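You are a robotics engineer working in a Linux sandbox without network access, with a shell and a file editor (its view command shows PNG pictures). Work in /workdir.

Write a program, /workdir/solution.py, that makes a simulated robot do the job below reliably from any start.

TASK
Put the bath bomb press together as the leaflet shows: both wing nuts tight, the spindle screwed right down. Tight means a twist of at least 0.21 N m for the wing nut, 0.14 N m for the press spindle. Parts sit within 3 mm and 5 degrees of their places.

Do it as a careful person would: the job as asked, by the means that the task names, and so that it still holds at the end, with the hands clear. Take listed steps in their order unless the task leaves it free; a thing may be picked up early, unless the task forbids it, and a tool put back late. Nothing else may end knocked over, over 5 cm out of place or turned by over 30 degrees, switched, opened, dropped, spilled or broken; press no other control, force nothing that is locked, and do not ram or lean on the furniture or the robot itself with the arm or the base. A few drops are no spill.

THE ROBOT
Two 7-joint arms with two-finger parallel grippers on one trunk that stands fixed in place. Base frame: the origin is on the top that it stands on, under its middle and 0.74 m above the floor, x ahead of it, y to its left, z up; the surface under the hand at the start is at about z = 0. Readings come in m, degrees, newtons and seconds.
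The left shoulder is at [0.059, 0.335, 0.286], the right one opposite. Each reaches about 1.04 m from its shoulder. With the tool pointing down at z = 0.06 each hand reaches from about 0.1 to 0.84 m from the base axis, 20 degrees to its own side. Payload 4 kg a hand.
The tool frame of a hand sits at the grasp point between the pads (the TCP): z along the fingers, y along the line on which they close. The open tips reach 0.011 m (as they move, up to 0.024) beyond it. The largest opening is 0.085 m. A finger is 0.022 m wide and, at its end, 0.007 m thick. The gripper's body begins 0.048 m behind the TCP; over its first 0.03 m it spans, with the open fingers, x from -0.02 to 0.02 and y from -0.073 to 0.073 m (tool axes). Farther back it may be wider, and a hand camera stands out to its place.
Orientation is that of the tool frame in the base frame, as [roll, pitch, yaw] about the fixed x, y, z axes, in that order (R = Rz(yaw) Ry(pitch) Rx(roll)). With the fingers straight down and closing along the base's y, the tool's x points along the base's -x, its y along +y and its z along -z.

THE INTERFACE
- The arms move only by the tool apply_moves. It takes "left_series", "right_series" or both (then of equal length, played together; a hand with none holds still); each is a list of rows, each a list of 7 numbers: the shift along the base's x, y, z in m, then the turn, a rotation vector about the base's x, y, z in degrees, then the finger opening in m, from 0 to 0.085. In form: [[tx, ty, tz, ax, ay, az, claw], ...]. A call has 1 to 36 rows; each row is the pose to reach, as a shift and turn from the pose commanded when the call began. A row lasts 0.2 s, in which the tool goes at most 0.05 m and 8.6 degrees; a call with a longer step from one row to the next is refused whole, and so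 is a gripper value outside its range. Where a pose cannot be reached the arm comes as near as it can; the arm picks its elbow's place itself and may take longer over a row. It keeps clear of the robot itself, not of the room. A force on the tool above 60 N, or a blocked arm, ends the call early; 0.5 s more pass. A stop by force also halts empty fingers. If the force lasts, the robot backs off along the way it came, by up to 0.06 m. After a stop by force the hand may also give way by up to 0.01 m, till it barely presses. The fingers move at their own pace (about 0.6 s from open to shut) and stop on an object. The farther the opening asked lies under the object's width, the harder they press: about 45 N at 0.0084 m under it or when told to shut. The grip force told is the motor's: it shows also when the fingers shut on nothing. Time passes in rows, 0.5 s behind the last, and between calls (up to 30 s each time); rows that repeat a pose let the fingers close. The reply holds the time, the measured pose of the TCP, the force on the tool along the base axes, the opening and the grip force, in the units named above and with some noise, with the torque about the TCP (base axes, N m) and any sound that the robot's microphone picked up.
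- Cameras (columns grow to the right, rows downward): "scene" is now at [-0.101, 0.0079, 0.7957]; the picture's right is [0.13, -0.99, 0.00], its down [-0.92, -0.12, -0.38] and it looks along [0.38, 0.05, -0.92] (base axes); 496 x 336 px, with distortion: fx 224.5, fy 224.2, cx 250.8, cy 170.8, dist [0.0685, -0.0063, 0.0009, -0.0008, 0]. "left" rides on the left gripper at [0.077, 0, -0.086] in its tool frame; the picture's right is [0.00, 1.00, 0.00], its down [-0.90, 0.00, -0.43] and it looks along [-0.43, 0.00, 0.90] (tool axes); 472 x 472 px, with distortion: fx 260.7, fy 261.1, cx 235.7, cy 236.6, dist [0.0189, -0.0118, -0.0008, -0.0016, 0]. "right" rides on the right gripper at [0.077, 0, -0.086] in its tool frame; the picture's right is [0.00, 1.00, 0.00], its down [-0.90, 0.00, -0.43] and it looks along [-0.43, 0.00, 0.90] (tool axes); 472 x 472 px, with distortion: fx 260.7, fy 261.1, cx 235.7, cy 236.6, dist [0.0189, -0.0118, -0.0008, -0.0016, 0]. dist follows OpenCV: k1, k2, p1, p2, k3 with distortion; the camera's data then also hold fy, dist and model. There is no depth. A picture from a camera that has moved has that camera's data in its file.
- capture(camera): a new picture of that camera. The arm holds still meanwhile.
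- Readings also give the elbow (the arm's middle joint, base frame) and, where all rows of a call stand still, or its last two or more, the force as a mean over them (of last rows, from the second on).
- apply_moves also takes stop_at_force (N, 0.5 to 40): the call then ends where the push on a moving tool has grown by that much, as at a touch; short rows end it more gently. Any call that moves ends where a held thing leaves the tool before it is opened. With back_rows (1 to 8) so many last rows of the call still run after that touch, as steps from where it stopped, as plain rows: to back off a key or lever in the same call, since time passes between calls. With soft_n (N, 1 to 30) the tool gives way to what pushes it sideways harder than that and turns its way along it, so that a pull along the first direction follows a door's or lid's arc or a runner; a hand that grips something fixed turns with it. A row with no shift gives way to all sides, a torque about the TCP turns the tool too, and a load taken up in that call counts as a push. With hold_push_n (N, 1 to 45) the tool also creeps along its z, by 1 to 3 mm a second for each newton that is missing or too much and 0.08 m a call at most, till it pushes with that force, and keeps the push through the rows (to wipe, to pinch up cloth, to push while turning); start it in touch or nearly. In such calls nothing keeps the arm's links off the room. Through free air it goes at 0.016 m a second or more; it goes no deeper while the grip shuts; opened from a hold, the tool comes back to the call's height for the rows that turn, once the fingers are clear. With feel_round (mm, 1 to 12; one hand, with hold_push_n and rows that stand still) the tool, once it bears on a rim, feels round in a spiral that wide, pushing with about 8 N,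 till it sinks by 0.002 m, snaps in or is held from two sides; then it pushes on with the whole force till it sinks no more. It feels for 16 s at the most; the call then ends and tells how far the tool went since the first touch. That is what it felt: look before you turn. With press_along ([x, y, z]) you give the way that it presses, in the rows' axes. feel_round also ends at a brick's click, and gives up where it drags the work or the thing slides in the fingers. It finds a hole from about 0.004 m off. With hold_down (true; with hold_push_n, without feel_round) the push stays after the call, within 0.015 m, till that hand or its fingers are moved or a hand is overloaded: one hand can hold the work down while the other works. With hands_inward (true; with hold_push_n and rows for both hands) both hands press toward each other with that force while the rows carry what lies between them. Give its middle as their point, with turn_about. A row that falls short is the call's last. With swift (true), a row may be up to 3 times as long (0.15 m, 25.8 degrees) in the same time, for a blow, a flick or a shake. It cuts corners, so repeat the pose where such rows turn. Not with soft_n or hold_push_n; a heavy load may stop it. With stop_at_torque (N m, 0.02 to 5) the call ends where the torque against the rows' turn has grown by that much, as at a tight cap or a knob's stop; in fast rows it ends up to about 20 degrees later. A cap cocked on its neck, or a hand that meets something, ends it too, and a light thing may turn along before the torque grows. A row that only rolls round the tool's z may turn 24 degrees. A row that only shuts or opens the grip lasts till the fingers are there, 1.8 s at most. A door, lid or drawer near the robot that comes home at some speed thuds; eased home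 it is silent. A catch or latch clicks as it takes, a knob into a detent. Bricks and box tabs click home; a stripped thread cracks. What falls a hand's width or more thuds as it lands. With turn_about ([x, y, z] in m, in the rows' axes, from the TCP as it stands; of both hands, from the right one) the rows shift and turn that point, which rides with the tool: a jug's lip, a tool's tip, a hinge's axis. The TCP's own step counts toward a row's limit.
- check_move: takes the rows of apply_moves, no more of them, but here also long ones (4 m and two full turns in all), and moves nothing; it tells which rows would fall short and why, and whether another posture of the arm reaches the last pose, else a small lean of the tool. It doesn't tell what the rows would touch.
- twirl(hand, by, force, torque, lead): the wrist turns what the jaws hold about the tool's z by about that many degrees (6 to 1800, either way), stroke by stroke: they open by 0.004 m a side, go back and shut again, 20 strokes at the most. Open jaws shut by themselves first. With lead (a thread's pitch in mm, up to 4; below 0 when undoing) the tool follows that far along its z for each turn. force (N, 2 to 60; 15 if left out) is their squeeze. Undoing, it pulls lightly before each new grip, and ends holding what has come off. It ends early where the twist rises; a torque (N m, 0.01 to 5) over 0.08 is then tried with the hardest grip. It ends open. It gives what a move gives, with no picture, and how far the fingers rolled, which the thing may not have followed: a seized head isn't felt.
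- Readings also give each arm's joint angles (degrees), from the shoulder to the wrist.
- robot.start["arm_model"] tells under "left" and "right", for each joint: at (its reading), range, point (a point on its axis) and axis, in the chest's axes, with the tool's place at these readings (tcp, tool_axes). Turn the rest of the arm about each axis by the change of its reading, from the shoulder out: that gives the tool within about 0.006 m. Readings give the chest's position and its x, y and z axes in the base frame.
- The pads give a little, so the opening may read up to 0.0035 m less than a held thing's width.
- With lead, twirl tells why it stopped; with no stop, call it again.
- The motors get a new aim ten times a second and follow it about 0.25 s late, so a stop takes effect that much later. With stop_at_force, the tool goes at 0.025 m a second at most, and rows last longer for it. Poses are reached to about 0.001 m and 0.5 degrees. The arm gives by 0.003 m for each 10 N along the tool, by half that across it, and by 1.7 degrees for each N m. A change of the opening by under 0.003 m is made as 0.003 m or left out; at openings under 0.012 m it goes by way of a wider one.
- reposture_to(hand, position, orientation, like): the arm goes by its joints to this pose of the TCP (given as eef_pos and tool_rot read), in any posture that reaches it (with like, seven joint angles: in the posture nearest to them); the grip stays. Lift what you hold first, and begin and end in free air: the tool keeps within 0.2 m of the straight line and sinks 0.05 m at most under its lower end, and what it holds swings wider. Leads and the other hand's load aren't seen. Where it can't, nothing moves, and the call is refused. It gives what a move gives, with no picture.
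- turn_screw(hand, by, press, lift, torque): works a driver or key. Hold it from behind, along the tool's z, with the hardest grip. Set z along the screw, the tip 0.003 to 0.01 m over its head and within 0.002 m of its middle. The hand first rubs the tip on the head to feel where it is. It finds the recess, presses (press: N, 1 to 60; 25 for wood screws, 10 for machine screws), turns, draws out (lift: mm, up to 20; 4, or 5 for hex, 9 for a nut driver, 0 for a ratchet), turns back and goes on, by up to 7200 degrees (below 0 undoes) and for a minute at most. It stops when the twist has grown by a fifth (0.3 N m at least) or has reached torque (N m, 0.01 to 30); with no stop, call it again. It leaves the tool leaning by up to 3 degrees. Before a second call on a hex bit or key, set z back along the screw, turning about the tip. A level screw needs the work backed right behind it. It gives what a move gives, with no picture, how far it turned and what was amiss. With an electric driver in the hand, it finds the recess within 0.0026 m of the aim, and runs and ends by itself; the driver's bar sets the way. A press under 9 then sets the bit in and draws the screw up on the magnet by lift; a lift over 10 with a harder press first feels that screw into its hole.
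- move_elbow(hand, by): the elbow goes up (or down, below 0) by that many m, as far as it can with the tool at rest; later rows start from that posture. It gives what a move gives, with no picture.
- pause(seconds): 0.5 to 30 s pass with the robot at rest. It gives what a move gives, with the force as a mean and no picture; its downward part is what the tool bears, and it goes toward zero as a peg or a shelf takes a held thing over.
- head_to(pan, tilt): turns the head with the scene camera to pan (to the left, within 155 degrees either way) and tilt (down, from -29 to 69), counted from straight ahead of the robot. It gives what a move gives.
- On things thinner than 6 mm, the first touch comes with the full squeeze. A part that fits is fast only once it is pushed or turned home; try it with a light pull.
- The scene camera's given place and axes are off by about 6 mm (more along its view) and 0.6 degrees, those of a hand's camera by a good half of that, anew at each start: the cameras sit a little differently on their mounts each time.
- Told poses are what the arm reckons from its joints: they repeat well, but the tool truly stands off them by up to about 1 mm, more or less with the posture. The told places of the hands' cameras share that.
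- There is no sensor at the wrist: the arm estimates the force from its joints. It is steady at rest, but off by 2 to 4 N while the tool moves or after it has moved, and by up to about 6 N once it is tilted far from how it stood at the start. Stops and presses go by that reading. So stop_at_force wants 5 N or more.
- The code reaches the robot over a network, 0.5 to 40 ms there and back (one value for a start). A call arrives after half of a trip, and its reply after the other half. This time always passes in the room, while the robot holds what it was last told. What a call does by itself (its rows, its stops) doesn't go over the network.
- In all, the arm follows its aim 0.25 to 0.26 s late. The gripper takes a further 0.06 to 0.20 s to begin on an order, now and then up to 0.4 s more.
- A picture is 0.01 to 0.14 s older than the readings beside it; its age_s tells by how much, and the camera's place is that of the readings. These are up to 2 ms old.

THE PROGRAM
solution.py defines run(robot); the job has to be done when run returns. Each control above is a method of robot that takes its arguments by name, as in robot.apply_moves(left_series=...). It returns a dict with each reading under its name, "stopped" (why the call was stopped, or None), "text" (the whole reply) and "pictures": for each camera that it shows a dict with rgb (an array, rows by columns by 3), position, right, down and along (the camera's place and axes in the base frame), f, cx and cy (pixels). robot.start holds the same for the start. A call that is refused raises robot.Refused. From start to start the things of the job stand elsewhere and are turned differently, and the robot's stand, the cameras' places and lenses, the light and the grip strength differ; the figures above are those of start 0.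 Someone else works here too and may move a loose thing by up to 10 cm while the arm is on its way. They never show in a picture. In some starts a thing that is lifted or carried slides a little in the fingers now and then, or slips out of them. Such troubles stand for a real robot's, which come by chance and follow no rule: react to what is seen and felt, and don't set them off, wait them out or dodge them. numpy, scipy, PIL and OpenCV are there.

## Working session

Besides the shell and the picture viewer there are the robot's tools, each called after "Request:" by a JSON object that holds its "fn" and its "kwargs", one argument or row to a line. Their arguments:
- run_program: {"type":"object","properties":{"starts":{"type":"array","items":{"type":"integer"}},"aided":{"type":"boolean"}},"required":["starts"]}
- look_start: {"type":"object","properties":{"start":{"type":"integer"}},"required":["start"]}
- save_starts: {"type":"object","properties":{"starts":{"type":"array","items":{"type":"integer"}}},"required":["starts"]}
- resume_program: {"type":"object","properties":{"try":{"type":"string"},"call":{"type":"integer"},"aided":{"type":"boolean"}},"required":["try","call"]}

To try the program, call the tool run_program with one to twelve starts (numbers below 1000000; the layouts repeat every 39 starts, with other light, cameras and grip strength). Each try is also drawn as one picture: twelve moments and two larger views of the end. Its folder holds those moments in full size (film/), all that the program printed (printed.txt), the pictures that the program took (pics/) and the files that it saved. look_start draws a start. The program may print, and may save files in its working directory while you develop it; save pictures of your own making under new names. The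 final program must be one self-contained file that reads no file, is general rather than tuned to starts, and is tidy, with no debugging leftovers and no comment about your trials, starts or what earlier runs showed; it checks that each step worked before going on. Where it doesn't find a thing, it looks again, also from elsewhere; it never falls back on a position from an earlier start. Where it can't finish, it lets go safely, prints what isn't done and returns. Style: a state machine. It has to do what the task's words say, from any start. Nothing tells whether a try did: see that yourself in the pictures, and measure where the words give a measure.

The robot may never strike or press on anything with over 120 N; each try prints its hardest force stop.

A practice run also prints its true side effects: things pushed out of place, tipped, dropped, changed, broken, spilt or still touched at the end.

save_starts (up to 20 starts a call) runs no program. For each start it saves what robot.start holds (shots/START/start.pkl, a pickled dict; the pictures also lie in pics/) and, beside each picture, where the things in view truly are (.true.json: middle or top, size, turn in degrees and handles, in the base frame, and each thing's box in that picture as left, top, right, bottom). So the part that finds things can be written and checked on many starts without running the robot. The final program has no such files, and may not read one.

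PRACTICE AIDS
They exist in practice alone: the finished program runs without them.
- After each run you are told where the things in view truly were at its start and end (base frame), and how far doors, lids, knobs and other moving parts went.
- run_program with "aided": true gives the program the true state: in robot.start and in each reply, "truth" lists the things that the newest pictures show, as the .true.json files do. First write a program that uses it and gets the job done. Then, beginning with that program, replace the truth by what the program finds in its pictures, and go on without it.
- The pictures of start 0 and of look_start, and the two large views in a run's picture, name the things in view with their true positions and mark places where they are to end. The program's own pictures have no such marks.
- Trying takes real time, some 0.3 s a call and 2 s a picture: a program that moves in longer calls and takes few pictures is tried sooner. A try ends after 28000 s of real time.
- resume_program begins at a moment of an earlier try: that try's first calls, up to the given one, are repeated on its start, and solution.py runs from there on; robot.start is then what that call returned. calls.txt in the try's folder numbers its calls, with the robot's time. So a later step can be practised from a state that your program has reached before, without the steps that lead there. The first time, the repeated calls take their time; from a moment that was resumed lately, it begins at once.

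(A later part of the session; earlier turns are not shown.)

```bash
cd /workdir && cat src/80_job.py
```

```text
# ---------------------------------------------------------------- the job, as a state machine

# How far a fit may stray: a part in the hand, one in the press.
STEADY = (1.0, 0.3, 1.5, 0.4, 1.0, 0.4)
IN_PRESS = (1.5, 1.5, 1.5, 1.0, 1.0, 3.0)

# Where a hand looks down from, for the left side: x, y and yaw. Each new survey takes the next round.
ROUNDS = (((330, 410, 50), (360, 250, 0), (330, 90, -50), (300, 50, -140)),
          ((380, 470, 110), (390, 300, 60), (370, 140, 100), (340, -20, 20), (280, 120, -90)),
          ((330, 520, -20), (350, 340, -70), (380, 190, -120), (260, 60, -170), (250, -60, -60)))

SURE_SEAT = 0.26  # the merit with which a part counts as seen in the press
MOST_STATES = 120  # for one step of the leaflet
SURE_TWIST = 0.25  # N m by which the last strokes' twists, summed, must exceed the least; the arm judges them roughly
GIVE = 0.12  # mm by which the hand stands off a thread's axis for each N of side force


class Job:
    """Each state is a method that returns the next state."""

    def __init__(self, robot):
        self.rig, self.scene = Rig(robot), Scene()
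        self.step = self.states = self.surveys = self.misses = 0
        self.arm = self.part = self.plan = self.place = None
        self.gripped = self.held = None  # the part's pose in the hand, at first and now
        self.base_lost = self.room_made = self.tightened = False
        self.merit, self.trouble = 0.0, "it took too many tries"

    def run(self):
        state = self.survey
        while state:
            self.states += 1
            if self.states > MOST_STATES and self.held is None:
                state = self.finish
            try:
                state = self.enter(state)
            except Setback as setback:
                self.note("SETBACK", setback)
                self.trouble = str(setback)
                state = self.recover if state != self.finish else None

    def enter(self, state):
        return state()

    def note(self, *words):
        pass

    # -- moving and looking

    def obstacles(self, arm, without=None):
        return self.scene.solids(without) + self.rig.other(arm).solids

    def use(self, arm):
        """Makes an arm the working one and takes the other out of its way."""
        other = self.rig.other(arm)
        if apart(other.pose, other.home)[0] > 20:
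            other.travel(other.home, self.obstacles(other))
        self.arm = arm

    def go(self, goal, then=()):
        load = None if self.held is None else carry(self.held, self.part.shape.skin)
        self.arm.travel(goal, self.obstacles(self.arm), then, load)

    def look(self, poses):
        views = []
        for p in poses:
            self.go(p)
            views.append(self.view())
        return views

    def view(self):
        """A view from the working hand; what it holds is measured anew in it."""
        view = self.arm.view()
        if self.held is not None:
            self.check_grip()
            self.measure_held(view)
            view.blinds += self.part.shape.at(self.arm.pose @ self.held)
        return view

    @property
    def holding(self):
        return self.held is not None and self.arm.width > self.arm.opening + min(2.5, self.plan.grasps.width / 3)

    def check_grip(self):
        if not self.holding:
            raise Setback(f"the {self.part.name} is not in the fingers")

    def measure_held(self, view):
        """Finds the held part in the hand, also where it has slid or swung since it was gripped."""
        views = [view.moved(inverse(self.arm.pose))]
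        down, pads = -self.arm.pose[2, :3] * [1, 0, 1], Z * (tip_reach(self.arm.width) - 8)
        starts = [(0.0, self.held)]
        for slide, swing in itertools.product((0, 3, 6, 9, 12, -3), (0, 3, -3, 6, -6, 10, -10, 15, -15, 21, -21)):
            doubt = 0.07 + 0.1 * (slide < 0) + 0.15 * (swing != 0) + abs(swing) / 100
            starts.append((doubt / (1 + self.misses), shifted(about(pads, Y * swing) @ self.gripped, down * slide)))
        fits = [(doubt, fit(self.part.shape, start, views, STEADY, (3, 2, 1.5, 1.5))) for doubt, start in starts]
        _, found = max(fits, key=lambda pair: pair[1].support * math.sqrt(pair[1].count) / (1 + pair[0]))
        self.note("held", found.support, self.held, found.pose, views)
        if found.support > 0.3 * (1 - self.states / MOST_STATES):
            self.held = found.pose
        elif self.plan.site.anchor is not self.scene.table:
            raise Setback(f"the {self.part.name} does not lie in the fingers as it should")

    def measure_base(self, views):
        scene = self.scene
        found = fit(BASE, scene.base.pose, views, (3, 3, 1.5, 0.15, 0.15, 1.5), (6, 4, 2.5, 1.5, 1.5),
                    scene.screens(scene.base))
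        self.note("base", found.support, scene.base.pose, found.pose, views)
        if found.support < 0.3:
            self.base_lost = True
            raise Setback("the base is not where it was")
        scene.put_base(found.pose)

    def measure_site(self, views, place):
        """Where the views put a place of the site, lined up with what guides the part there."""
        scene, site = self.scene, self.plan.site
        if site.anchor is scene.bar_board:
            found = fit(BLOCK_FACE, site.anchor.pose, views, (3, 3, 1.5, 0.3, 0.3, 1), CLOSE)
            self.note("block", found.support, site.anchor.pose, found.pose, views)
            site.anchor.pose = found.pose
        elif site.anchor is scene.base:
            self.measure_base(views)
        place = site.anchor.pose @ place
        if site.in_press and self.part.kind.guide:
            guide = scene.part(self.part.kind.guide)
            found = fit(guide.shape, guide.pose, views, (1, 1, 0.5, 0.3, 0.3, 0.3), (2.5, 1.5, 1.5), scene.screens(guide))
            self.note("guide", found.support, guide.pose, found.pose, views)
            guide.pose = found.pose
            top = carry(guide.pose, Z * guide.shape.skin[:, 2].max())
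            place[:2, 3] += (top - carry(place, Z * site.depth))[:2]
        return place

    # -- planning

    @property
    def seat(self):
        """Where the part of this step belongs."""
        name, x = STEPS[self.step]
        return self.scene.base.pose @ pose((x, 0, KINDS[name].seat))

    def on_thread(self, part):
        x, y, z = (inverse(self.seat) @ part.pose)[:3, 3]
        thread = part.kind.thread
        return bool(thread) and math.hypot(x, y) < 3 and -5 < z < thread.start - part.kind.seat + 1 and tilt_of(part.pose) < 8

    def seated(self, part):
        x, y, z = part.middle - carry(self.seat, part.shape.middle)
        return math.hypot(x, y) < 4 and abs(z) < (12 if part.kind.drop else 3) and tilt_of(part.pose) < 4

    def at_seat(self, p, reach=15.0):
        """Whether a pose lies over or under the place of this step's part."""
        return np.linalg.norm((p - self.seat)[:2, 3]) < reach

    def spots(self, near, arms):
        return [spot for arm in arms for spot in free_spots(self.scene, self.part, near, arm)]

    def berth(self, without=None):
        """The best place of the planned site for the part as it lies in the hand."""
        site = self.plan.site
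        for _, index in berths(self.arm, self.held, self.plan.grasps.width, site, self.obstacles(self.arm, without)):
            return site.places[index]
        raise Setback(f"there is no way to set the {self.part.name} down")

    def plan_onward(self, part):
        """Plans to take a part to the press or, failing that, to right it if it lies; or None."""
        if is_lying_nut(part.name, part.pose):
            return None
        arms, scene, solids, grasps = self.rig.arms, self.scene, self.scene.solids(self.part), list(true_grasps(part))
        if self.on_thread(part):
            return plan_grasp(arms, part, grasps, thread_site(part), solids)
        plan = plan_grasp(arms, part, grasps, press_site(scene, part.kind, STEPS[self.step][1]), solids)
        if plan or tilt_of(part.pose) < 20:
            return plan
        if part.name == "spindle" and tilt_of(part.pose) < 120 and scene.bar_board.pose is not None:
            return plan_grasp(arms, part, grasps, block_site(scene), solids)
        site = table_site(scene, part, part.pose, self.spots(part.middle, arms), righting=True)
        return site and plan_grasp(arms, part, grasps, site, solids)

    def plan_aside(self):
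        """Plans to lay the part on the bare table; or None."""
        part = self.part
        site = table_site(self.scene, part, part.pose, self.spots(part.middle, self.rig.arms))
        grasps = hub_grasps(part) if is_lying_nut(part.name, part.pose) else [*true_grasps(part), *rough_grasps(part)]
        return site and plan_grasp(self.rig.arms, part, grasps, site, self.scene.solids(part))

    def with_way_onward(self, plan):
        """The plan, with a stop on the way put where the part can go onward from."""
        site, laid = plan.site, copy.copy(self.part)
        places = berths(plan.arm, plan.held, plan.grasps.width, site, self.scene.solids(self.part), 2.0)
        for _, index in itertools.islice(places, 0 if site.in_press else 60):
            laid.pose = laid.come_to_rest(site.anchor.pose @ site.places[index])
            if self.plan_onward(laid):
                return plan._replace(site=site._replace(costs=site.costs - 30 * (np.arange(len(site.places)) == index)))
        return plan

    # -- states

    def survey(self):
        """Looks over the table from above with both hands."""
        rig, views = self.rig, []
        skyline = [box((-1000, 2000), (-1500, 1500), (-100, 285)), *TRUNK]
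        for arm in sorted(rig.arms, key=lambda arm: -arm.outward * arm.pose[1, 3]):
            arm.move(shifted(arm.pose, Z * max(0.0, 330 - arm.pose[2, 3])), 40)
            if arm is not self.arm or self.held is None:
                arm.opening = FULL_OPENING
            arm.travel(arm.home, skyline + rig.other(arm).solids)
        stations = ROUNDS[self.surveys % len(ROUNDS)]
        self.surveys += 1
        for arm in rig.arms:
            if arm.opening == FULL_OPENING:
                snaps = []
                for x, y, yaw in stations:
                    arm.travel(pose((x, 20 + arm.outward * y, 330), pointing_down(arm.outward * yaw)),
                               skyline + rig.other(arm).solids)
                    snaps.append(arm.snap())
                arm.travel(arm.home, skyline + rig.other(arm).solids)
                if arm.mount is None:
                    arm.calibrate(snaps)
                views += map(arm.view, snaps)
        self.scene.read(views, self.part if self.held is not None else None)
        self.base_lost = False
        return self.choose if self.held is None else self.carry

    def choose(self):
        """Picks the part for the leaflet's next step."""
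        if self.step == len(STEPS):
            return self.finish
        name = STEPS[self.step][0]
        loose = [part for part in self.scene.parts if part.name == name and not part.in_press and part.pose is not None]
        if not loose or self.scene.base.pose is None:
            raise Setback(f"the {'base' if loose else name} is not in sight")
        self.part = min(loose, key=lambda part: (not self.at_seat(part.pose), tilt_of(part.pose)))
        return self.locate if self.room_made else self.make_room

    def make_room(self):
        """Draws the base a few cm away from the robot, if it has to."""
        drag = plan_drag(self.rig.arms, self.scene)
        if drag is None:
            self.room_made = True
            return self.locate
        arm, start, end = drag
        self.use(arm)
        arm.opening = 30.0
        self.go(backed(start, 60), [start, end])
        if arm.feel(start, 5, 8) > 3:
            raise Setback("the hand met something on its way to the base")
        self.room_made = True
        arm.set_opening(0)
        arm.feel(end, 4, 25)
        arm.set_opening(30)
        arm.move(backed(arm.pose, 60), 10)
        return self.survey

    def locate(self):
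        """Looks at the part closely from several sides and plans how to take it."""
        part, before, views, found = self.part, self.part.middle, [], None
        plan = self.plan_onward(part)
        arms = sorted(self.rig.arms, key=lambda arm: (plan and arm is not plan.arm, abs(arm.home[1, 3] - before[1])))
        self.merit = 0.0
        for arm in arms * 2:
            if self.merit > 0.33 or len(views) > 3:
                break
            self.use(arm)
            arm.opening = max(arm.opening, 60)
            views += self.look(itertools.islice(lookouts(arm, before, self.obstacles(arm, part)), 2))
            if len(views) > 1:
                if self.at_seat(part.pose):
                    self.measure_base(views)
                self.merit, found = self.scene.find_near(part, views)
                self.note("seen", self.merit, part.pose, found, views)
        if self.merit < 0.2 or (self.merit < SURE_SEAT and self.at_seat(found)):
            part.pose = None
            return self.choose
        part.pose = found
        if np.linalg.norm(part.middle - before) > 25:
            return self.locate
        if self.seated(part) and (self.tightened or not part.kind.thread):
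            return self.advance
        plan = self.plan_onward(part)
        if plan is None and self.on_thread(part):
            raise Setback(f"there is no way to turn the {part.name}")
        plan = plan or self.plan_aside()
        if plan is None:
            return self.nudge
        self.plan = plan if is_lying_nut(part.name, part.pose) else self.with_way_onward(plan)
        return self.approach

    def nudge(self):
        """Shoves a part away from what keeps the fingers from it."""
        part = self.part
        push = plan_push(self.rig.arms, part, self.scene.solids(part))
        if push is None:
            raise Setback(f"there is no way to take the {part.name}")
        arm, start, end = push
        self.use(arm)
        arm.opening = 0.0
        self.go(shifted(start, 45 * Z), [start, end])
        arm.set_opening(0)
        if arm.feel(start, 5, 7) > 3:
            raise Setback(f"the hand met something beside the {part.name}")
        arm.feel(end, 3, 10)
        part.pose = shifted(part.pose, (arm.pose - start)[:3, 3] * [0.85, 0.85, 0])
        arm.move(shifted(arm.pose, unit((start - end)[:3, 3]) * 3), 3)
        arm.move(shifted(arm.pose, 45 * Z), 10)
        return self.locate

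    def approach(self):
        """Stands off the part with open fingers and takes a last look at it."""
        part, plan = self.part, self.plan
        self.use(plan.arm)
        plan.arm.opening = plan.opening
        self.go(backed(plan.tool, STANDOFF), [plan.tool])
        view = self.view()
        merit, p = self.scene.judge(part, plan.grasps.pose, [view], (2, 2, 0.2, 0.1, 0.1, 0.3), (3, 2, 1.5))
        self.note("seen", merit, plan.grasps.pose, p, [view])
        if merit < 0.35 * self.merit:
            return self.locate
        shift = (p - plan.grasps.pose)[:3, 3] * [1, 1, 0]
        part.pose = shifted(plan.grasps.pose, shift)
        self.plan = plan._replace(tool=shifted(plan.tool, shift), grasps=plan.grasps._replace(pose=part.pose))
        return self.grasp

    def grasp(self):
        part, plan, arm = self.part, self.plan, self.arm
        width = plan.grasps.width
        arm.move(backed(plan.tool, 40), 12)
        if arm.feel(backed(plan.tool, 3), 5, 8) > 3:
            raise Setback(f"the hand met something on its way to the {part.name}")
        arm.feel(plan.tool, 3, 8)
        held = shifted(plan.held, ((inverse(arm.pose) @ part.pose) - plan.held)[:3, 3] * [1, 0, 1])
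        self.note("at", (arm.pose - plan.tool)[:3, 3])
        arm.set_opening(width - 10)
        self.note("gripped", arm.width, arm.reading("grasp_force"), arm.reading("force"))
        if not -6 < arm.width - width < 3:
            arm.set_opening(plan.opening)
            arm.move(backed(arm.pose, 30), 8)
            return self.locate
        self.gripped, self.held, self.misses = held, held, 0
        if plan.site.anchor is part:
            self.place = part.pose @ self.berth(part)
            return self.screw
        lift = 38 if part.name in ("spring", "spindle") else 18
        if self.at_seat(part.pose):
            lift = max(lift, part.kind.entry + 10 - part.pose[2, 3])
        part.pose = None
        arm.move(shifted(arm.pose, Z * lift), 6)
        self.check_grip()
        return self.hand_over if is_lying_nut(part.name, plan.grasps.pose) else self.carry

    def hand_over(self):
        """Passes a nut that lay on its side to the other hand, which can stand it up."""
        giver, taker, part = self.arm, self.rig.other(self.arm), self.part
        self.view()
        hold = wing_hold(giver, self.held)
        site = table_site(self.scene, part, pose(MEETING), self.spots(np.array(MEETING), [taker]))
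        if hold is None or site is None:
            return self.carry
        self.look([meeting(giver) @ inverse(self.held @ hold)])
        nut = giver.pose @ self.held
        taker.opening = WING_OPENING
        taker.travel(backed(nut @ hold, 50), self.obstacles(taker), [nut @ hold])
        if taker.feel(nut @ hold, 4, 8) < 3:
            taker.set_opening(0)
        self.note("taken", taker.width, (taker.pose - nut @ hold)[:3, 3], taker.reading("force"))
        if not 1 < taker.width < WING_THICKNESS + 2:
            taker.set_opening(WING_OPENING)
            taker.move(backed(taker.pose, 50), 8)
            raise Setback(f"the other hand did not get hold of the {part.name}")
        self.arm = taker
        self.gripped = self.held = inverse(taker.pose) @ nut
        grasps = Grasps(0, WING_THICKNESS, 0, pose(), [hold])
        self.plan = self.with_way_onward(Plan(0, taker, grasps, hold, WING_OPENING, site))
        giver.set_opening(HUB + 10)
        giver.move(backed(giver.pose, 50), 8)
        return self.carry

    def carry(self):
        """Brings the part over its site and measures both."""
        arm, site, views = self.arm, self.plan.site, []
        self.use(arm)
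        solids = self.obstacles(arm)
        place = self.berth()
        above = shifted(site.anchor.pose @ place, Z * (site.depth + 14))
        if site.anchor is not self.scene.table:
            views += self.look([vantage(arm, shifted(above @ inverse(self.held), 20 * Z), above[:3, 3] - 14 * Z,
                                        arm.width, solids, carry(self.held, self.part.shape.skin))])
        self.go(above @ inverse(self.held), [shifted(above @ inverse(self.held), -Z * (site.depth + 14))])
        self.place = self.measure_site([*views, self.view()], place)
        return self.insert

    def insert(self):
        """Lowers the part into its place, feeling round for the way in where it sticks."""
        arm, site, up = self.arm, self.plan.site, self.plan.site.anchor.pose[:3, 2]
        seat = self.place @ inverse(self.held)
        hover = shifted(seat, up * (site.depth + 3))
        arm.move(hover, 8)
        if site.depth:
            arm.settle(hover)
        beyond = (0 if self.part.kind.drop else 2.5) if site.depth else 5
        rows = line(arm.pose, shifted(seat, up * max(site.depth - 6, 0)), 1.5)
        for attempt in range(3):
            self.check_grip()
            arm.play(rows + line(rows[-1], shifted(seat, -up * beyond), 4.0), stop_at_force=11 if site.depth else 6)
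            short = (arm.pose - seat)[2, 3]
            self.note("inserted", short, (arm.pose - seat)[:2, 3], arm.reading("force"))
            self.check_grip()
            if short < (8 if site.anchor is self.scene.table else max(3.2, site.screwed * attempt * site.depth / 5)):
                return self.screw if site.screwed else self.release
            if site.depth and attempt < 2:
                arm.play([arm.pose] * 2, hold_push_n=9, feel_round=3, press_along=(-up).tolist())
                self.note("felt", (arm.pose - seat)[:3, 3])
                if np.linalg.norm((arm.pose - seat)[:2, 3]) > 6:
                    break
            rows = [arm.pose]
        arm.move(shifted(arm.pose, up * (site.depth + 14 - (arm.pose - seat)[2, 3])), 6)
        raise Setback(f"the {self.part.name} did not go home")

    def screw(self):
        """Turns the part down its thread, stroke by stroke, until the twist says that it is tight."""
        arm, part, thread = self.arm, self.part, self.part.kind.thread
        axis, lead, width = self.seat[:3, 2], thread.pitch / 360, self.plan.grasps.width
        place, part.pose, self.held = self.place, self.place, None
        depth, turned, proof, narrowest = (place - self.seat)[2, 3], 0.0, 0.0, arm.width

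        def moved(angle, sunk):
            return pose(-axis * min(sunk, depth + 0.5)) @ about(place[:3, 3], -axis * angle)

        def phase():
            return wrap(lean_and_yaw(place @ inverse(self.gripped))[1] - lean_and_yaw(arm.pose)[1] - 90) + 90

        for _ in range(round(depth / lead / STROKE) + 16):
            begun = phase()
            pace = 8.0 if depth - lead * (turned + STROKE) > 1 else 0.5 + thread.heave * 0.75
            angles = np.linspace(0, STROKE - begun, 2 + int((STROKE - begun) / pace))[1:]
            stopped = arm.play([moved(angle, lead * angle) @ arm.pose for angle in angles], stop_at_torque=0.3)
            if stopped:
                arm.play([arm.pose @ spun(Z * thread.heave * share) for share in (0.5, 1, 1, 1)])
            elif phase() < STROKE - 15:
                break
            turned, pried, narrowest = turned + phase() - begun, arm.width - narrowest, min(narrowest, arm.width)
            part.pose = moved(phase(), lead * turned) @ place
            self.note("stroke", phase() - begun, depth - lead * turned, arm.width, arm.reading("force"))
            force, twist = arm.let_go(thread.opening)
            self.note("twist", twist)
            proof = max(0.0, proof + twist - thread.tight)
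            if stopped and (proof > SURE_TWIST or (pried > 1.5 and twist > thread.tight / 2)):
                part.pose, self.tightened = shifted(part.pose, Z * (self.seat - part.pose)[2, 3]), True
                arm.move(backed(arm.pose, 35), 8)
                return self.verify
            if phase() > STROKE - 15:
                place = shifted(place, GIVE * force * [1, 1, 0])
                back = [arm.pose @ spun(-Z * angle) for angle in np.linspace(0, STROKE, 10)[1:]]
                arm.play(back + line(back[-1], moved(phase() - STROKE, lead * turned) @ place @ inverse(self.gripped), 5))
            arm.set_opening(width - 10)
            if abs(arm.width - width) > 8:
                break
        self.trouble = f"the {part.name} does not get tight"
        arm.set_opening(thread.opening)
        arm.move(backed(arm.pose, 35), 8)
        return self.locate

    def release(self):
        arm, part, site = self.arm, self.part, self.plan.site
        part.pose = part.come_to_rest(self.place @ pose(-Z * part.kind.drop * site.in_press))
        arm.set_opening(self.plan.grasps.width + 10)
        self.held = None
        arm.move(backed(arm.pose, 35), 8)
        return self.verify if site.in_press else self.locate

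    def verify(self):
        """Sees that the part sits in its place."""
        arm, part, scene = self.arm, self.part, self.scene
        views = self.look(itertools.islice(lookouts(arm, part.middle, self.obstacles(arm, part)), 2))
        part.in_press = True
        self.measure_base(views)
        guesses = [part.pose]
        if part.kind.thread:
            guesses += [part.pose @ spun(Z * slip) for slip in range(15, part.kind.period, 15)]
        elif part.kind.drop:
            guesses += [shifted(part.pose, beside) for beside in circle(17, 0, 12)]
        merit, part.pose = scene.best(part, guesses, views, IN_PRESS, CLOSE[1:])
        self.note("seen", merit, self.seat, part.pose, views)
        if merit > SURE_SEAT and self.seated(part):
            return self.advance
        part.in_press, self.trouble = False, f"the {part.name} does not sit in its place"
        return self.locate

    def advance(self):
        self.part.in_press, self.tightened = True, False
        self.step, self.states = self.step + 1, 0
        return self.choose

    def recover(self):
        """Gets clear after a setback: has another go with what is in the hand, or looks over the table again."""
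        arm, part = self.arm, self.part
        if self.holding:
            self.misses += 1
            site = table_site(self.scene, part, self.plan.grasps.pose, self.spots(arm.pose[:3, 3], [arm]))
            if self.misses > 5 or (self.misses > 2 and site is None):
                return self.lower
            if self.misses > 2:
                self.plan = self.plan._replace(site=site)
            return self.survey if self.base_lost else self.carry
        if self.held is not None:
            lost, self.held = arm.pose @ self.held, None
            arm.set_opening(self.plan.grasps.width + 10)
            if self.plan.site.in_press and not part.kind.thread and self.at_seat(lost, 4):
                part.pose = shifted(lost, (self.seat - lost)[:3, 3])
                return self.verify
        if arm is not None:
            arm.move(backed(arm.pose, 30), 8)
        return self.survey

    def lower(self):
        """As a last resort, sets the part down on whatever is under it."""
        arm, self.held = self.arm, None
        arm.feel(shifted(arm.pose, -Z * arm.pose[2, 3]), 5, 7)
        arm.set_opening(self.plan.grasps.width + 10)
        return self.recover

    def finish(self):
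        if self.step < len(STEPS):
            print(f"Not done ({self.trouble}):", ", ".join(name for name, _ in STEPS[self.step:]))
        for arm in self.rig.arms:
            if apart(arm.pose, arm.home)[0] > 20:
                arm.travel(arm.home, self.obstacles(arm))


def run(robot):
    Job(robot).run()
```

```bash
cd /workdir && cat src/50_arm.py src/45_parts.py
```

```text
# ---------------------------------------------------------------- moving an arm

JOINT_SLACK = 3.0


class Setback(Exception):
    """A step did not go as it should; the state machine looks again and retries."""


def rows_of(poses, start, opening):
    """Rows for the poses; their turns go on past a half turn without a jump."""
    rows, last = [], np.zeros(3)
    for p in poses:
        vector = turn_of(p[:3, :3] @ start[:3, :3].T)
        last = min(vector, vector - 360 * unit(vector), key=lambda v: np.linalg.norm(v - last))
        rows.append([*((p[:3, 3] - start[:3, 3]) / 1000).tolist(), *last.tolist(), opening / 1000])
    return rows


def paced(corners, step):
    """The way through the corners as rows no longer than step."""
    fine = [p for pair in itertools.pairwise(corners) for p in line(*pair, step / 4, 2.0)]
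    kept = [corners[0]]
    for here, after in itertools.pairwise(fine):
        distance, swing = apart(after, kept[-1])
        if distance > step or swing > 8.0:
            kept.append(here)
    return [*kept[1:], corners[-1]]


class Arm:
    def __init__(self, rig, side):
        self.rig, self.side = rig, side
        start = rig.robot.start
        chest = pose(1000 * np.array(start["chest position"]), np.array(start["chest axes"]).T)
        self.chain = Chain(start["arm_model"][side], chest)
        self.outward = 1.0 if side == "left" else -1.0
        self.home = pose((300, self.outward * 540, 330), pointing_down(self.outward * 50))
        self.opening = FULL_OPENING
        self.mount = self.white = None

    def reading(self, name):
        return np.array(self.rig.readings[f"{self.side}_{name}"], float)

    @property
    def pose(self):
        axes = Rotation.from_euler("xyz", self.reading("tool_rot"), degrees=True).as_matrix()
        return pose(1000 * self.reading("eef_pos"), axes)

    @property
    def width(self):
        return 1000 * float(self.reading("gripper_width"))

    @property
    def solids(self):
        tool, elbow = self.pose, 1000 * self.reading("elbow")
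        wrist = tool[:3, 3] - self.chain.hand * tool[:3, 2]
        hand = [solid.at(tool) for solid in finger_solids(self.width) + BODY_SOLIDS]
        return [*hand, rod(wrist, elbow, 55), rod(elbow, self.chain.shoulder, 55)]

    def snap(self):
        return self.rig.robot.capture(camera=self.side)["pictures"][self.side], self.pose, self.width

    def calibrate(self, snaps):
        """Learns the camera's place and colour cast from pictures taken with the fingers open."""
        pictures = [picture for picture, _, _ in snaps]
        self.mount, seen = true_mount(pictures, inverse(snaps[0][1]) @ told_camera(pictures[0]))
        self.white = np.median([white_of(picture) for picture in pictures], 0)
        return seen > 0.5

    def view(self, snap=None):
        picture, tool, width = snap or self.snap()
        blinds = [solid.at(tool) for solid in finger_solids(width) + BODY_SOLIDS[:2]]
        return View(picture, tool @ self.mount, self.white, blinds)

    def play(self, poses, **options):
        """Goes through the poses, one a row; tells why it stopped, if it did."""
        aim = self.pose
        while poses:
            rows = rows_of(poses[:36], aim, self.opening)
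            stopped = self.rig.call("apply_moves", **{self.side + "_series": rows}, **options)
            if stopped:
                return stopped
            aim, poses = poses[:36][-1], poses[36:]
        return None

    def move(self, goal, step=20.0, **options):
        return self.play(line(self.pose, goal, step), **options)

    def feel(self, goal, step, force, near=3.0):
        """Goes toward the goal until something stands firmly in the way; tells how far it is short."""
        for _ in range(4):
            start = self.pose
            stopped = self.play(line(start, goal, step), stop_at_force=force)
            if not stopped or apart(self.pose, goal)[0] < near or apart(self.pose, start)[0] < 2:
                break
        return apart(self.pose, goal)[0]

    def settle(self, goal, weights=(1, 1, 0.3)):
        """Takes up the error that a move leaves; the joints move in small jerks, so it may take a few goes."""
        for _ in range(4):
            error = (self.pose - goal)[:3, 3]
            if np.linalg.norm(error * weights) < 0.4 and apart(self.pose, goal)[1] < 0.5:
                return
            self.play(line(self.pose, goal, 8.0))

    def set_opening(self, opening):
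        self.opening = float(np.clip(opening, 0, FULL_OPENING))
        self.play([self.pose])

    def let_go(self, opening):
        """Opens the fingers; gives the force and the twist about the vertical that they bore."""
        force, torque = self.reading("force"), self.reading("ft_torque")
        self.set_opening(opening)
        return force - self.reading("force"), float((torque - self.reading("ft_torque"))[2])

    def can_play(self, poses):
        every = math.ceil(len(poses) / 36)
        rows = rows_of(poses[::-1][::every][::-1], self.pose, self.opening)
        try:
            reply = self.rig.robot.check_move(**{self.side + "_series": rows})
        except self.rig.robot.Refused:
            return False
        return "short" not in reply["text"]

    def slack(self, tools, solids=()):
        """The degrees that the joints have to spare on the way through the poses; below 0 if none."""
        least, last = 90.0, None
        for tool in tools:
            solved = self.chain.solve(tool)
            if solved is None or (last is not None and np.abs(solved[0] - last).max() > 120):
                return -1.0
            last, elbow, wrist = solved
            least = min(least, self.chain.slack(last) - JOINT_SLACK)
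            if least < 0 or clearance(np.linspace(elbow, wrist, 8), solids, 70) < 60:
                return -1.0
        return least

    def effort(self, a, b):
        """The most that a joint has to turn between two poses."""
        solved = [self.chain.solve(p) for p in (a, b)]
        return np.abs(solved[0][0] - solved[1][0]).max() if all(solved) else 360.0

    def swings(self, goal):
        """The turns about the vertical that take the hand to the goal within its last joint's range."""
        start = self.pose
        bearings = [math.degrees(math.atan2(*(p[:3, 3] - self.chain.hand * p[:3, 2] - self.chain.shoulder)[1::-1]))
                    for p in (start, goal)]
        joint_now, last_joint = (-self.chain.signs[6] * joints[6]
                                 for joints in (self.reading("joint angles"), self.chain.solve(goal)[0]))
        likely = wrap(bearings[1] - bearings[0]) + last_joint - joint_now
        swing = likely + wrap(lean_and_yaw(goal)[1] - lean_and_yaw(start)[1] - likely)
        return [swing] if abs(last_joint) < 135 else [swing, swing - math.copysign(360, last_joint)]

    def lifted(self, tool, height):
        """The pose raised to a height, or as near to it as the arm reaches with ease."""
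        for lift in np.arange(height - tool[2, 3], 0, -15):
            solved = self.chain.solve(shifted(tool, Z * lift))
            if solved and solved[0][3] > 18:
                return shifted(tool, Z * lift)
        return tool

    def routes(self, goal, swing, solids, load):
        """Clear ways to the goal, lowest first: up, across and down."""
        opening = max(self.opening, self.width)

        def gap(tool):
            hand = hand_gap(tool, opening, solids)
            return hand if load is None else min(hand, clearance(carry(tool, load), solids, 25) + 8)

        start = self.pose
        (lean, yaw), (last_lean, _) = lean_and_yaw(start), lean_and_yaw(goal)
        shares = np.linspace(0, 1, 2 + int((abs(swing) + np.linalg.norm(last_lean - lean)) / 20))
        axes = [pointing_down(yaw + share * swing) for share in shares]
        margin = min(18.0, gap(start) - 1.5, gap(goal) - 1.5)
        heights = np.arange(min(start[2, 3], goal[2, 3]), 460, 30)
        for style, height in itertools.product(("direct", "upright", "by the middle"), heights):
            a, b = self.lifted(start, height), self.lifted(goal, height)
            places = a[:3, 3] + np.outer(shares, (b - a)[:3, 3])
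            if style == "by the middle":
                places[:] = (340, np.clip(a[1, 3] + b[1, 3], -400, 400) / 3, height)
            leans = (lean + np.outer(shares, last_lean - lean)) * (style == "direct")
            across = [pose(place, turn(slant) @ r) for place, slant, r in zip(places, leans, axes)]
            corners = [start, a, *across, b, goal]
            way = paced(corners, 14.0)
            ends = [min(apart(p, start)[0], apart(p, goal)[0]) for p in way]
            if self.keeps_posture(way) and all(gap(p) >= min(18.0, max(margin, end / 6)) for p, end in zip(way, ends)):
                yield corners

    def keeps_posture(self, way):
        """Whether the poses are in reach, and the wrist nowhere so straight that it might flip over."""
        solved = list(map(self.chain.solve, way))
        if not all(solved):
            return False
        bends = [joints[5] for joints, _, _ in solved]
        return min(bends) > min(25, bends[0] - 4, bends[-1] - 4)

    def travel(self, goal, solids, then=(), load=None):
        """Goes round the solids to the goal, in a posture that also serves the poses after it."""
        if self.chain.solve(goal) is None:
            raise Setback(f"the {self.side} arm cannot reach its goal")
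        if self.reading("joint angles")[5] < 0:
            self.unwind()
        choices = (itertools.islice(self.routes(goal, swing, solids, load), 0, 9, 2) for swing in self.swings(goal))
        for corners in itertools.chain.from_iterable(choices):
            way = paced(corners, 40.0 if load is None else 28.0)
            if self.can_play([*way, *then]):
                self.play(way)
                break
        else:
            self.detour(goal, then)
        distance, swing = apart(self.pose, goal)
        if distance > 5 or swing > 3:
            raise Setback(f"the {self.side} arm did not arrive")
        sag = self.chain.solve(goal)[1][2] - 1000 * self.reading("elbow")[2]
        if sag > 15:
            self.rig.call("move_elbow", hand=self.side, by=sag / 1000)

    def rise(self):
        """Goes straight up, clear of all that is on the table; tells whether it got there."""
        self.move(self.lifted(self.pose, 360))
        return self.pose[2, 3] > 330

    def reposture(self, joints):
        tool = self.chain.tool(joints)
        angles = Rotation.from_matrix(tool[:3, :3]).as_euler("xyz", degrees=True)
        self.rig.call("reposture_to", hand=self.side, position=(tool[:3, 3] / 1000).tolist(),
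                      orientation=angles.tolist(), like=list(map(float, joints)))

    def unwind(self):
        """Turns a wrist that has flipped over the right way round again, stretched out high over the table."""
        if self.rise():
            now = self.reading("joint angles")
            for lower in ((125, np.clip(now[4], -165, 165), -12, now[6]), (125, 0, 12, 0), (108, 0, 52, 0)):
                self.reposture((45, -15, 0, *lower))

    def detour(self, goal, then):
        """Changes the posture high above the work, then comes down to the goal."""
        solved = self.chain.solve(shifted(goal, Z * max(0, 360 - goal[2, 3])))
        if solved and self.rise():
            self.reposture(solved[0])
            way = line(self.pose, goal, 28.0)
            if self.can_play([*way, *then]):
                self.play(way)


class Rig:
    """The robot, with its newest readings."""

    def __init__(self, robot):
        self.robot, self.readings = robot, robot.start
        self.arms = (Arm(self, "left"), Arm(self, "right"))

    def other(self, arm):
        return self.arms[arm is self.arms[0]]

    def call(self, name, **arguments):
        try:
            self.readings = getattr(self.robot, name)(**arguments)
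        except self.robot.Refused as refusal:
            raise Setback(f"{name} was refused: {refusal}") from refusal
        return self.readings["stopped"]
class Grip(typing.NamedTuple):
    """The pads take a part on both sides of a point of its axis."""
    height: float
    width: float
    yaws: tuple
    depth: float  # how far the fingertips reach past that point
    spare: float  # and how much of that may be given up

    def tool(self, yaw, pitch):
        """The tool's pose in the part's frame."""
        return (pose(Z * self.height, turn(Z * yaw) @ turn(Y * pitch) @ pointing_down(0))
                @ pose(Z * (self.depth - tip_reach(self.width))))


class Thread(typing.NamedTuple):
    start: float  # the height of the part's foot where the thread takes
    pitch: float
    opening: float  # that lets the fingers pass round the part
    heave: float  # the turn with which the hand tries whether it is tight
    tight: float  # N m; the job asks for that much at least


class Kind(typing.NamedTuple):
    """A kind of part and how it goes into the press; heights are of its foot over the base's."""
    shape: Shape
    grips: tuple
    entry: float  # where it first meets the press
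    seat: float
    period: int = 0  # the turn after which it looks the same, 0 if it is round
    flips: bool = False  # whether it is the same upside down
    usual: tuple = ((0, 0),)  # tilt and roll of the ways in which it is likely to lie
    fallen: tuple = ()  # and of those after a fall
    floors: tuple = (0.0, BOARD_TOP)
    drop: float = 0.0  # how far above its seat it is let go
    guide: str = None  # the part that it has to be lined up with, if not the base
    thread: Thread = None


ALL_ROUND = tuple(range(0, 360, 20))
ON_AN_EDGE = ((0, 0), (13, 0))
KINDS = {
    "riser ring": Kind(RING, (Grip(7, 58, ALL_ROUND, 5, 6),), PIN_TOP, 16, flips=True,
                       usual=ON_AN_EDGE, fallen=((30, 0), (90, 0))),
    "lower die": Kind(LOWER_DIE, (Grip(21, 48, ALL_ROUND, 13, 7),), PIN_TOP, 30,
                      usual=ON_AN_EDGE, fallen=((90, 0), (180, 0))),
    "sleeve": Kind(SLEEVE, (Grip(44, 56, ALL_ROUND, 15, 9),), 68, 30, flips=True,
                   usual=ON_AN_EDGE, fallen=((90, 0),), guide="lower die"),
    "upper die": Kind(UPPER_DIE, (Grip(40, 18, ALL_ROUND, 8.5, 6), Grip(16, 48, ALL_ROUND, 10, 6)), 92, 68,
                      usual=ON_AN_EDGE, fallen=((90, 0), (130, 0), (180, 0)), guide="sleeve"),
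    "spring": Kind(SPRING, (Grip(84, 20, ALL_ROUND, 12, 9),), STUD_TOP, 16, flips=True, fallen=((90, 0),), drop=17),
    "platen": Kind(PLATEN, (Grip(4, 40, (0, 180), 10, 10),), STUD_TOP, 118, 180, flips=True,
                   floors=(RAIL_TOP, 0.0)),
    "cross bar": Kind(CROSS_BAR, (Grip(7, 30, (0, 180), 11, 9),), STUD_TOP, SHOULDER, 180,
                      floors=(RAIL_TOP, 0.0)),
    "wing nut": Kind(WING_NUT, (Grip(5, 14, (0, 180), 3, 2),), STUD_TOP, BAR_TOP, 180,
                     usual=((0, 0), (90, 0), (90, 15), (90, -15), (116, 0)), thread=Thread(162, 1, 44, 6, 0.21)),
    "spindle": Kind(SPINDLE, (Grip(68, 41, tuple(range(0, 360, 60)), 13, 9),
                              Grip(68, 48, tuple(range(30, 360, 60)), 13, 8)),
                    160, 126.5, 60, usual=((0, 0), (90, 0), (76, 0)), fallen=((180, 0), (90, 30), (76, 30)),
                    guide="cross bar", thread=Thread(136.5, 1.75, 64, 2, 0.14))}

# The leaflet's steps: the part and its place along the base.
STEPS = (("riser ring", 0.0), ("lower die", 0.0), ("sleeve", 0.0), ("upper die", 0.0),
         *(("spring", x) for x in POSTS), ("platen", 0.0), ("cross bar", 0.0),
         *(("wing nut", x) for x in POSTS), ("spindle", 0.0))


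def rests(shape, ways, floors, period):
    """Poses in which a shape rests on the floors, turned in steps that the search can tell apart."""
    step = np.clip(400 / np.abs(shape.skin[:, :2]).max(), 3.0, 15.0)
    poses = []
    for tilt, roll in ways:
        lying = spun(X * tilt) @ spun(Z * roll)
        low = carry(lying, shape.skin)[:, 2].min()
        yaws = np.arange(0, 360, 45 if 0 < tilt < 45 else min(step, 10)) if tilt % 180 else np.arange(0, period or 1, step)
        poses += [shifted(spun(Z * yaw) @ lying, Z * (floor - low)) for yaw in yaws for floor in floors]
    return poses
```

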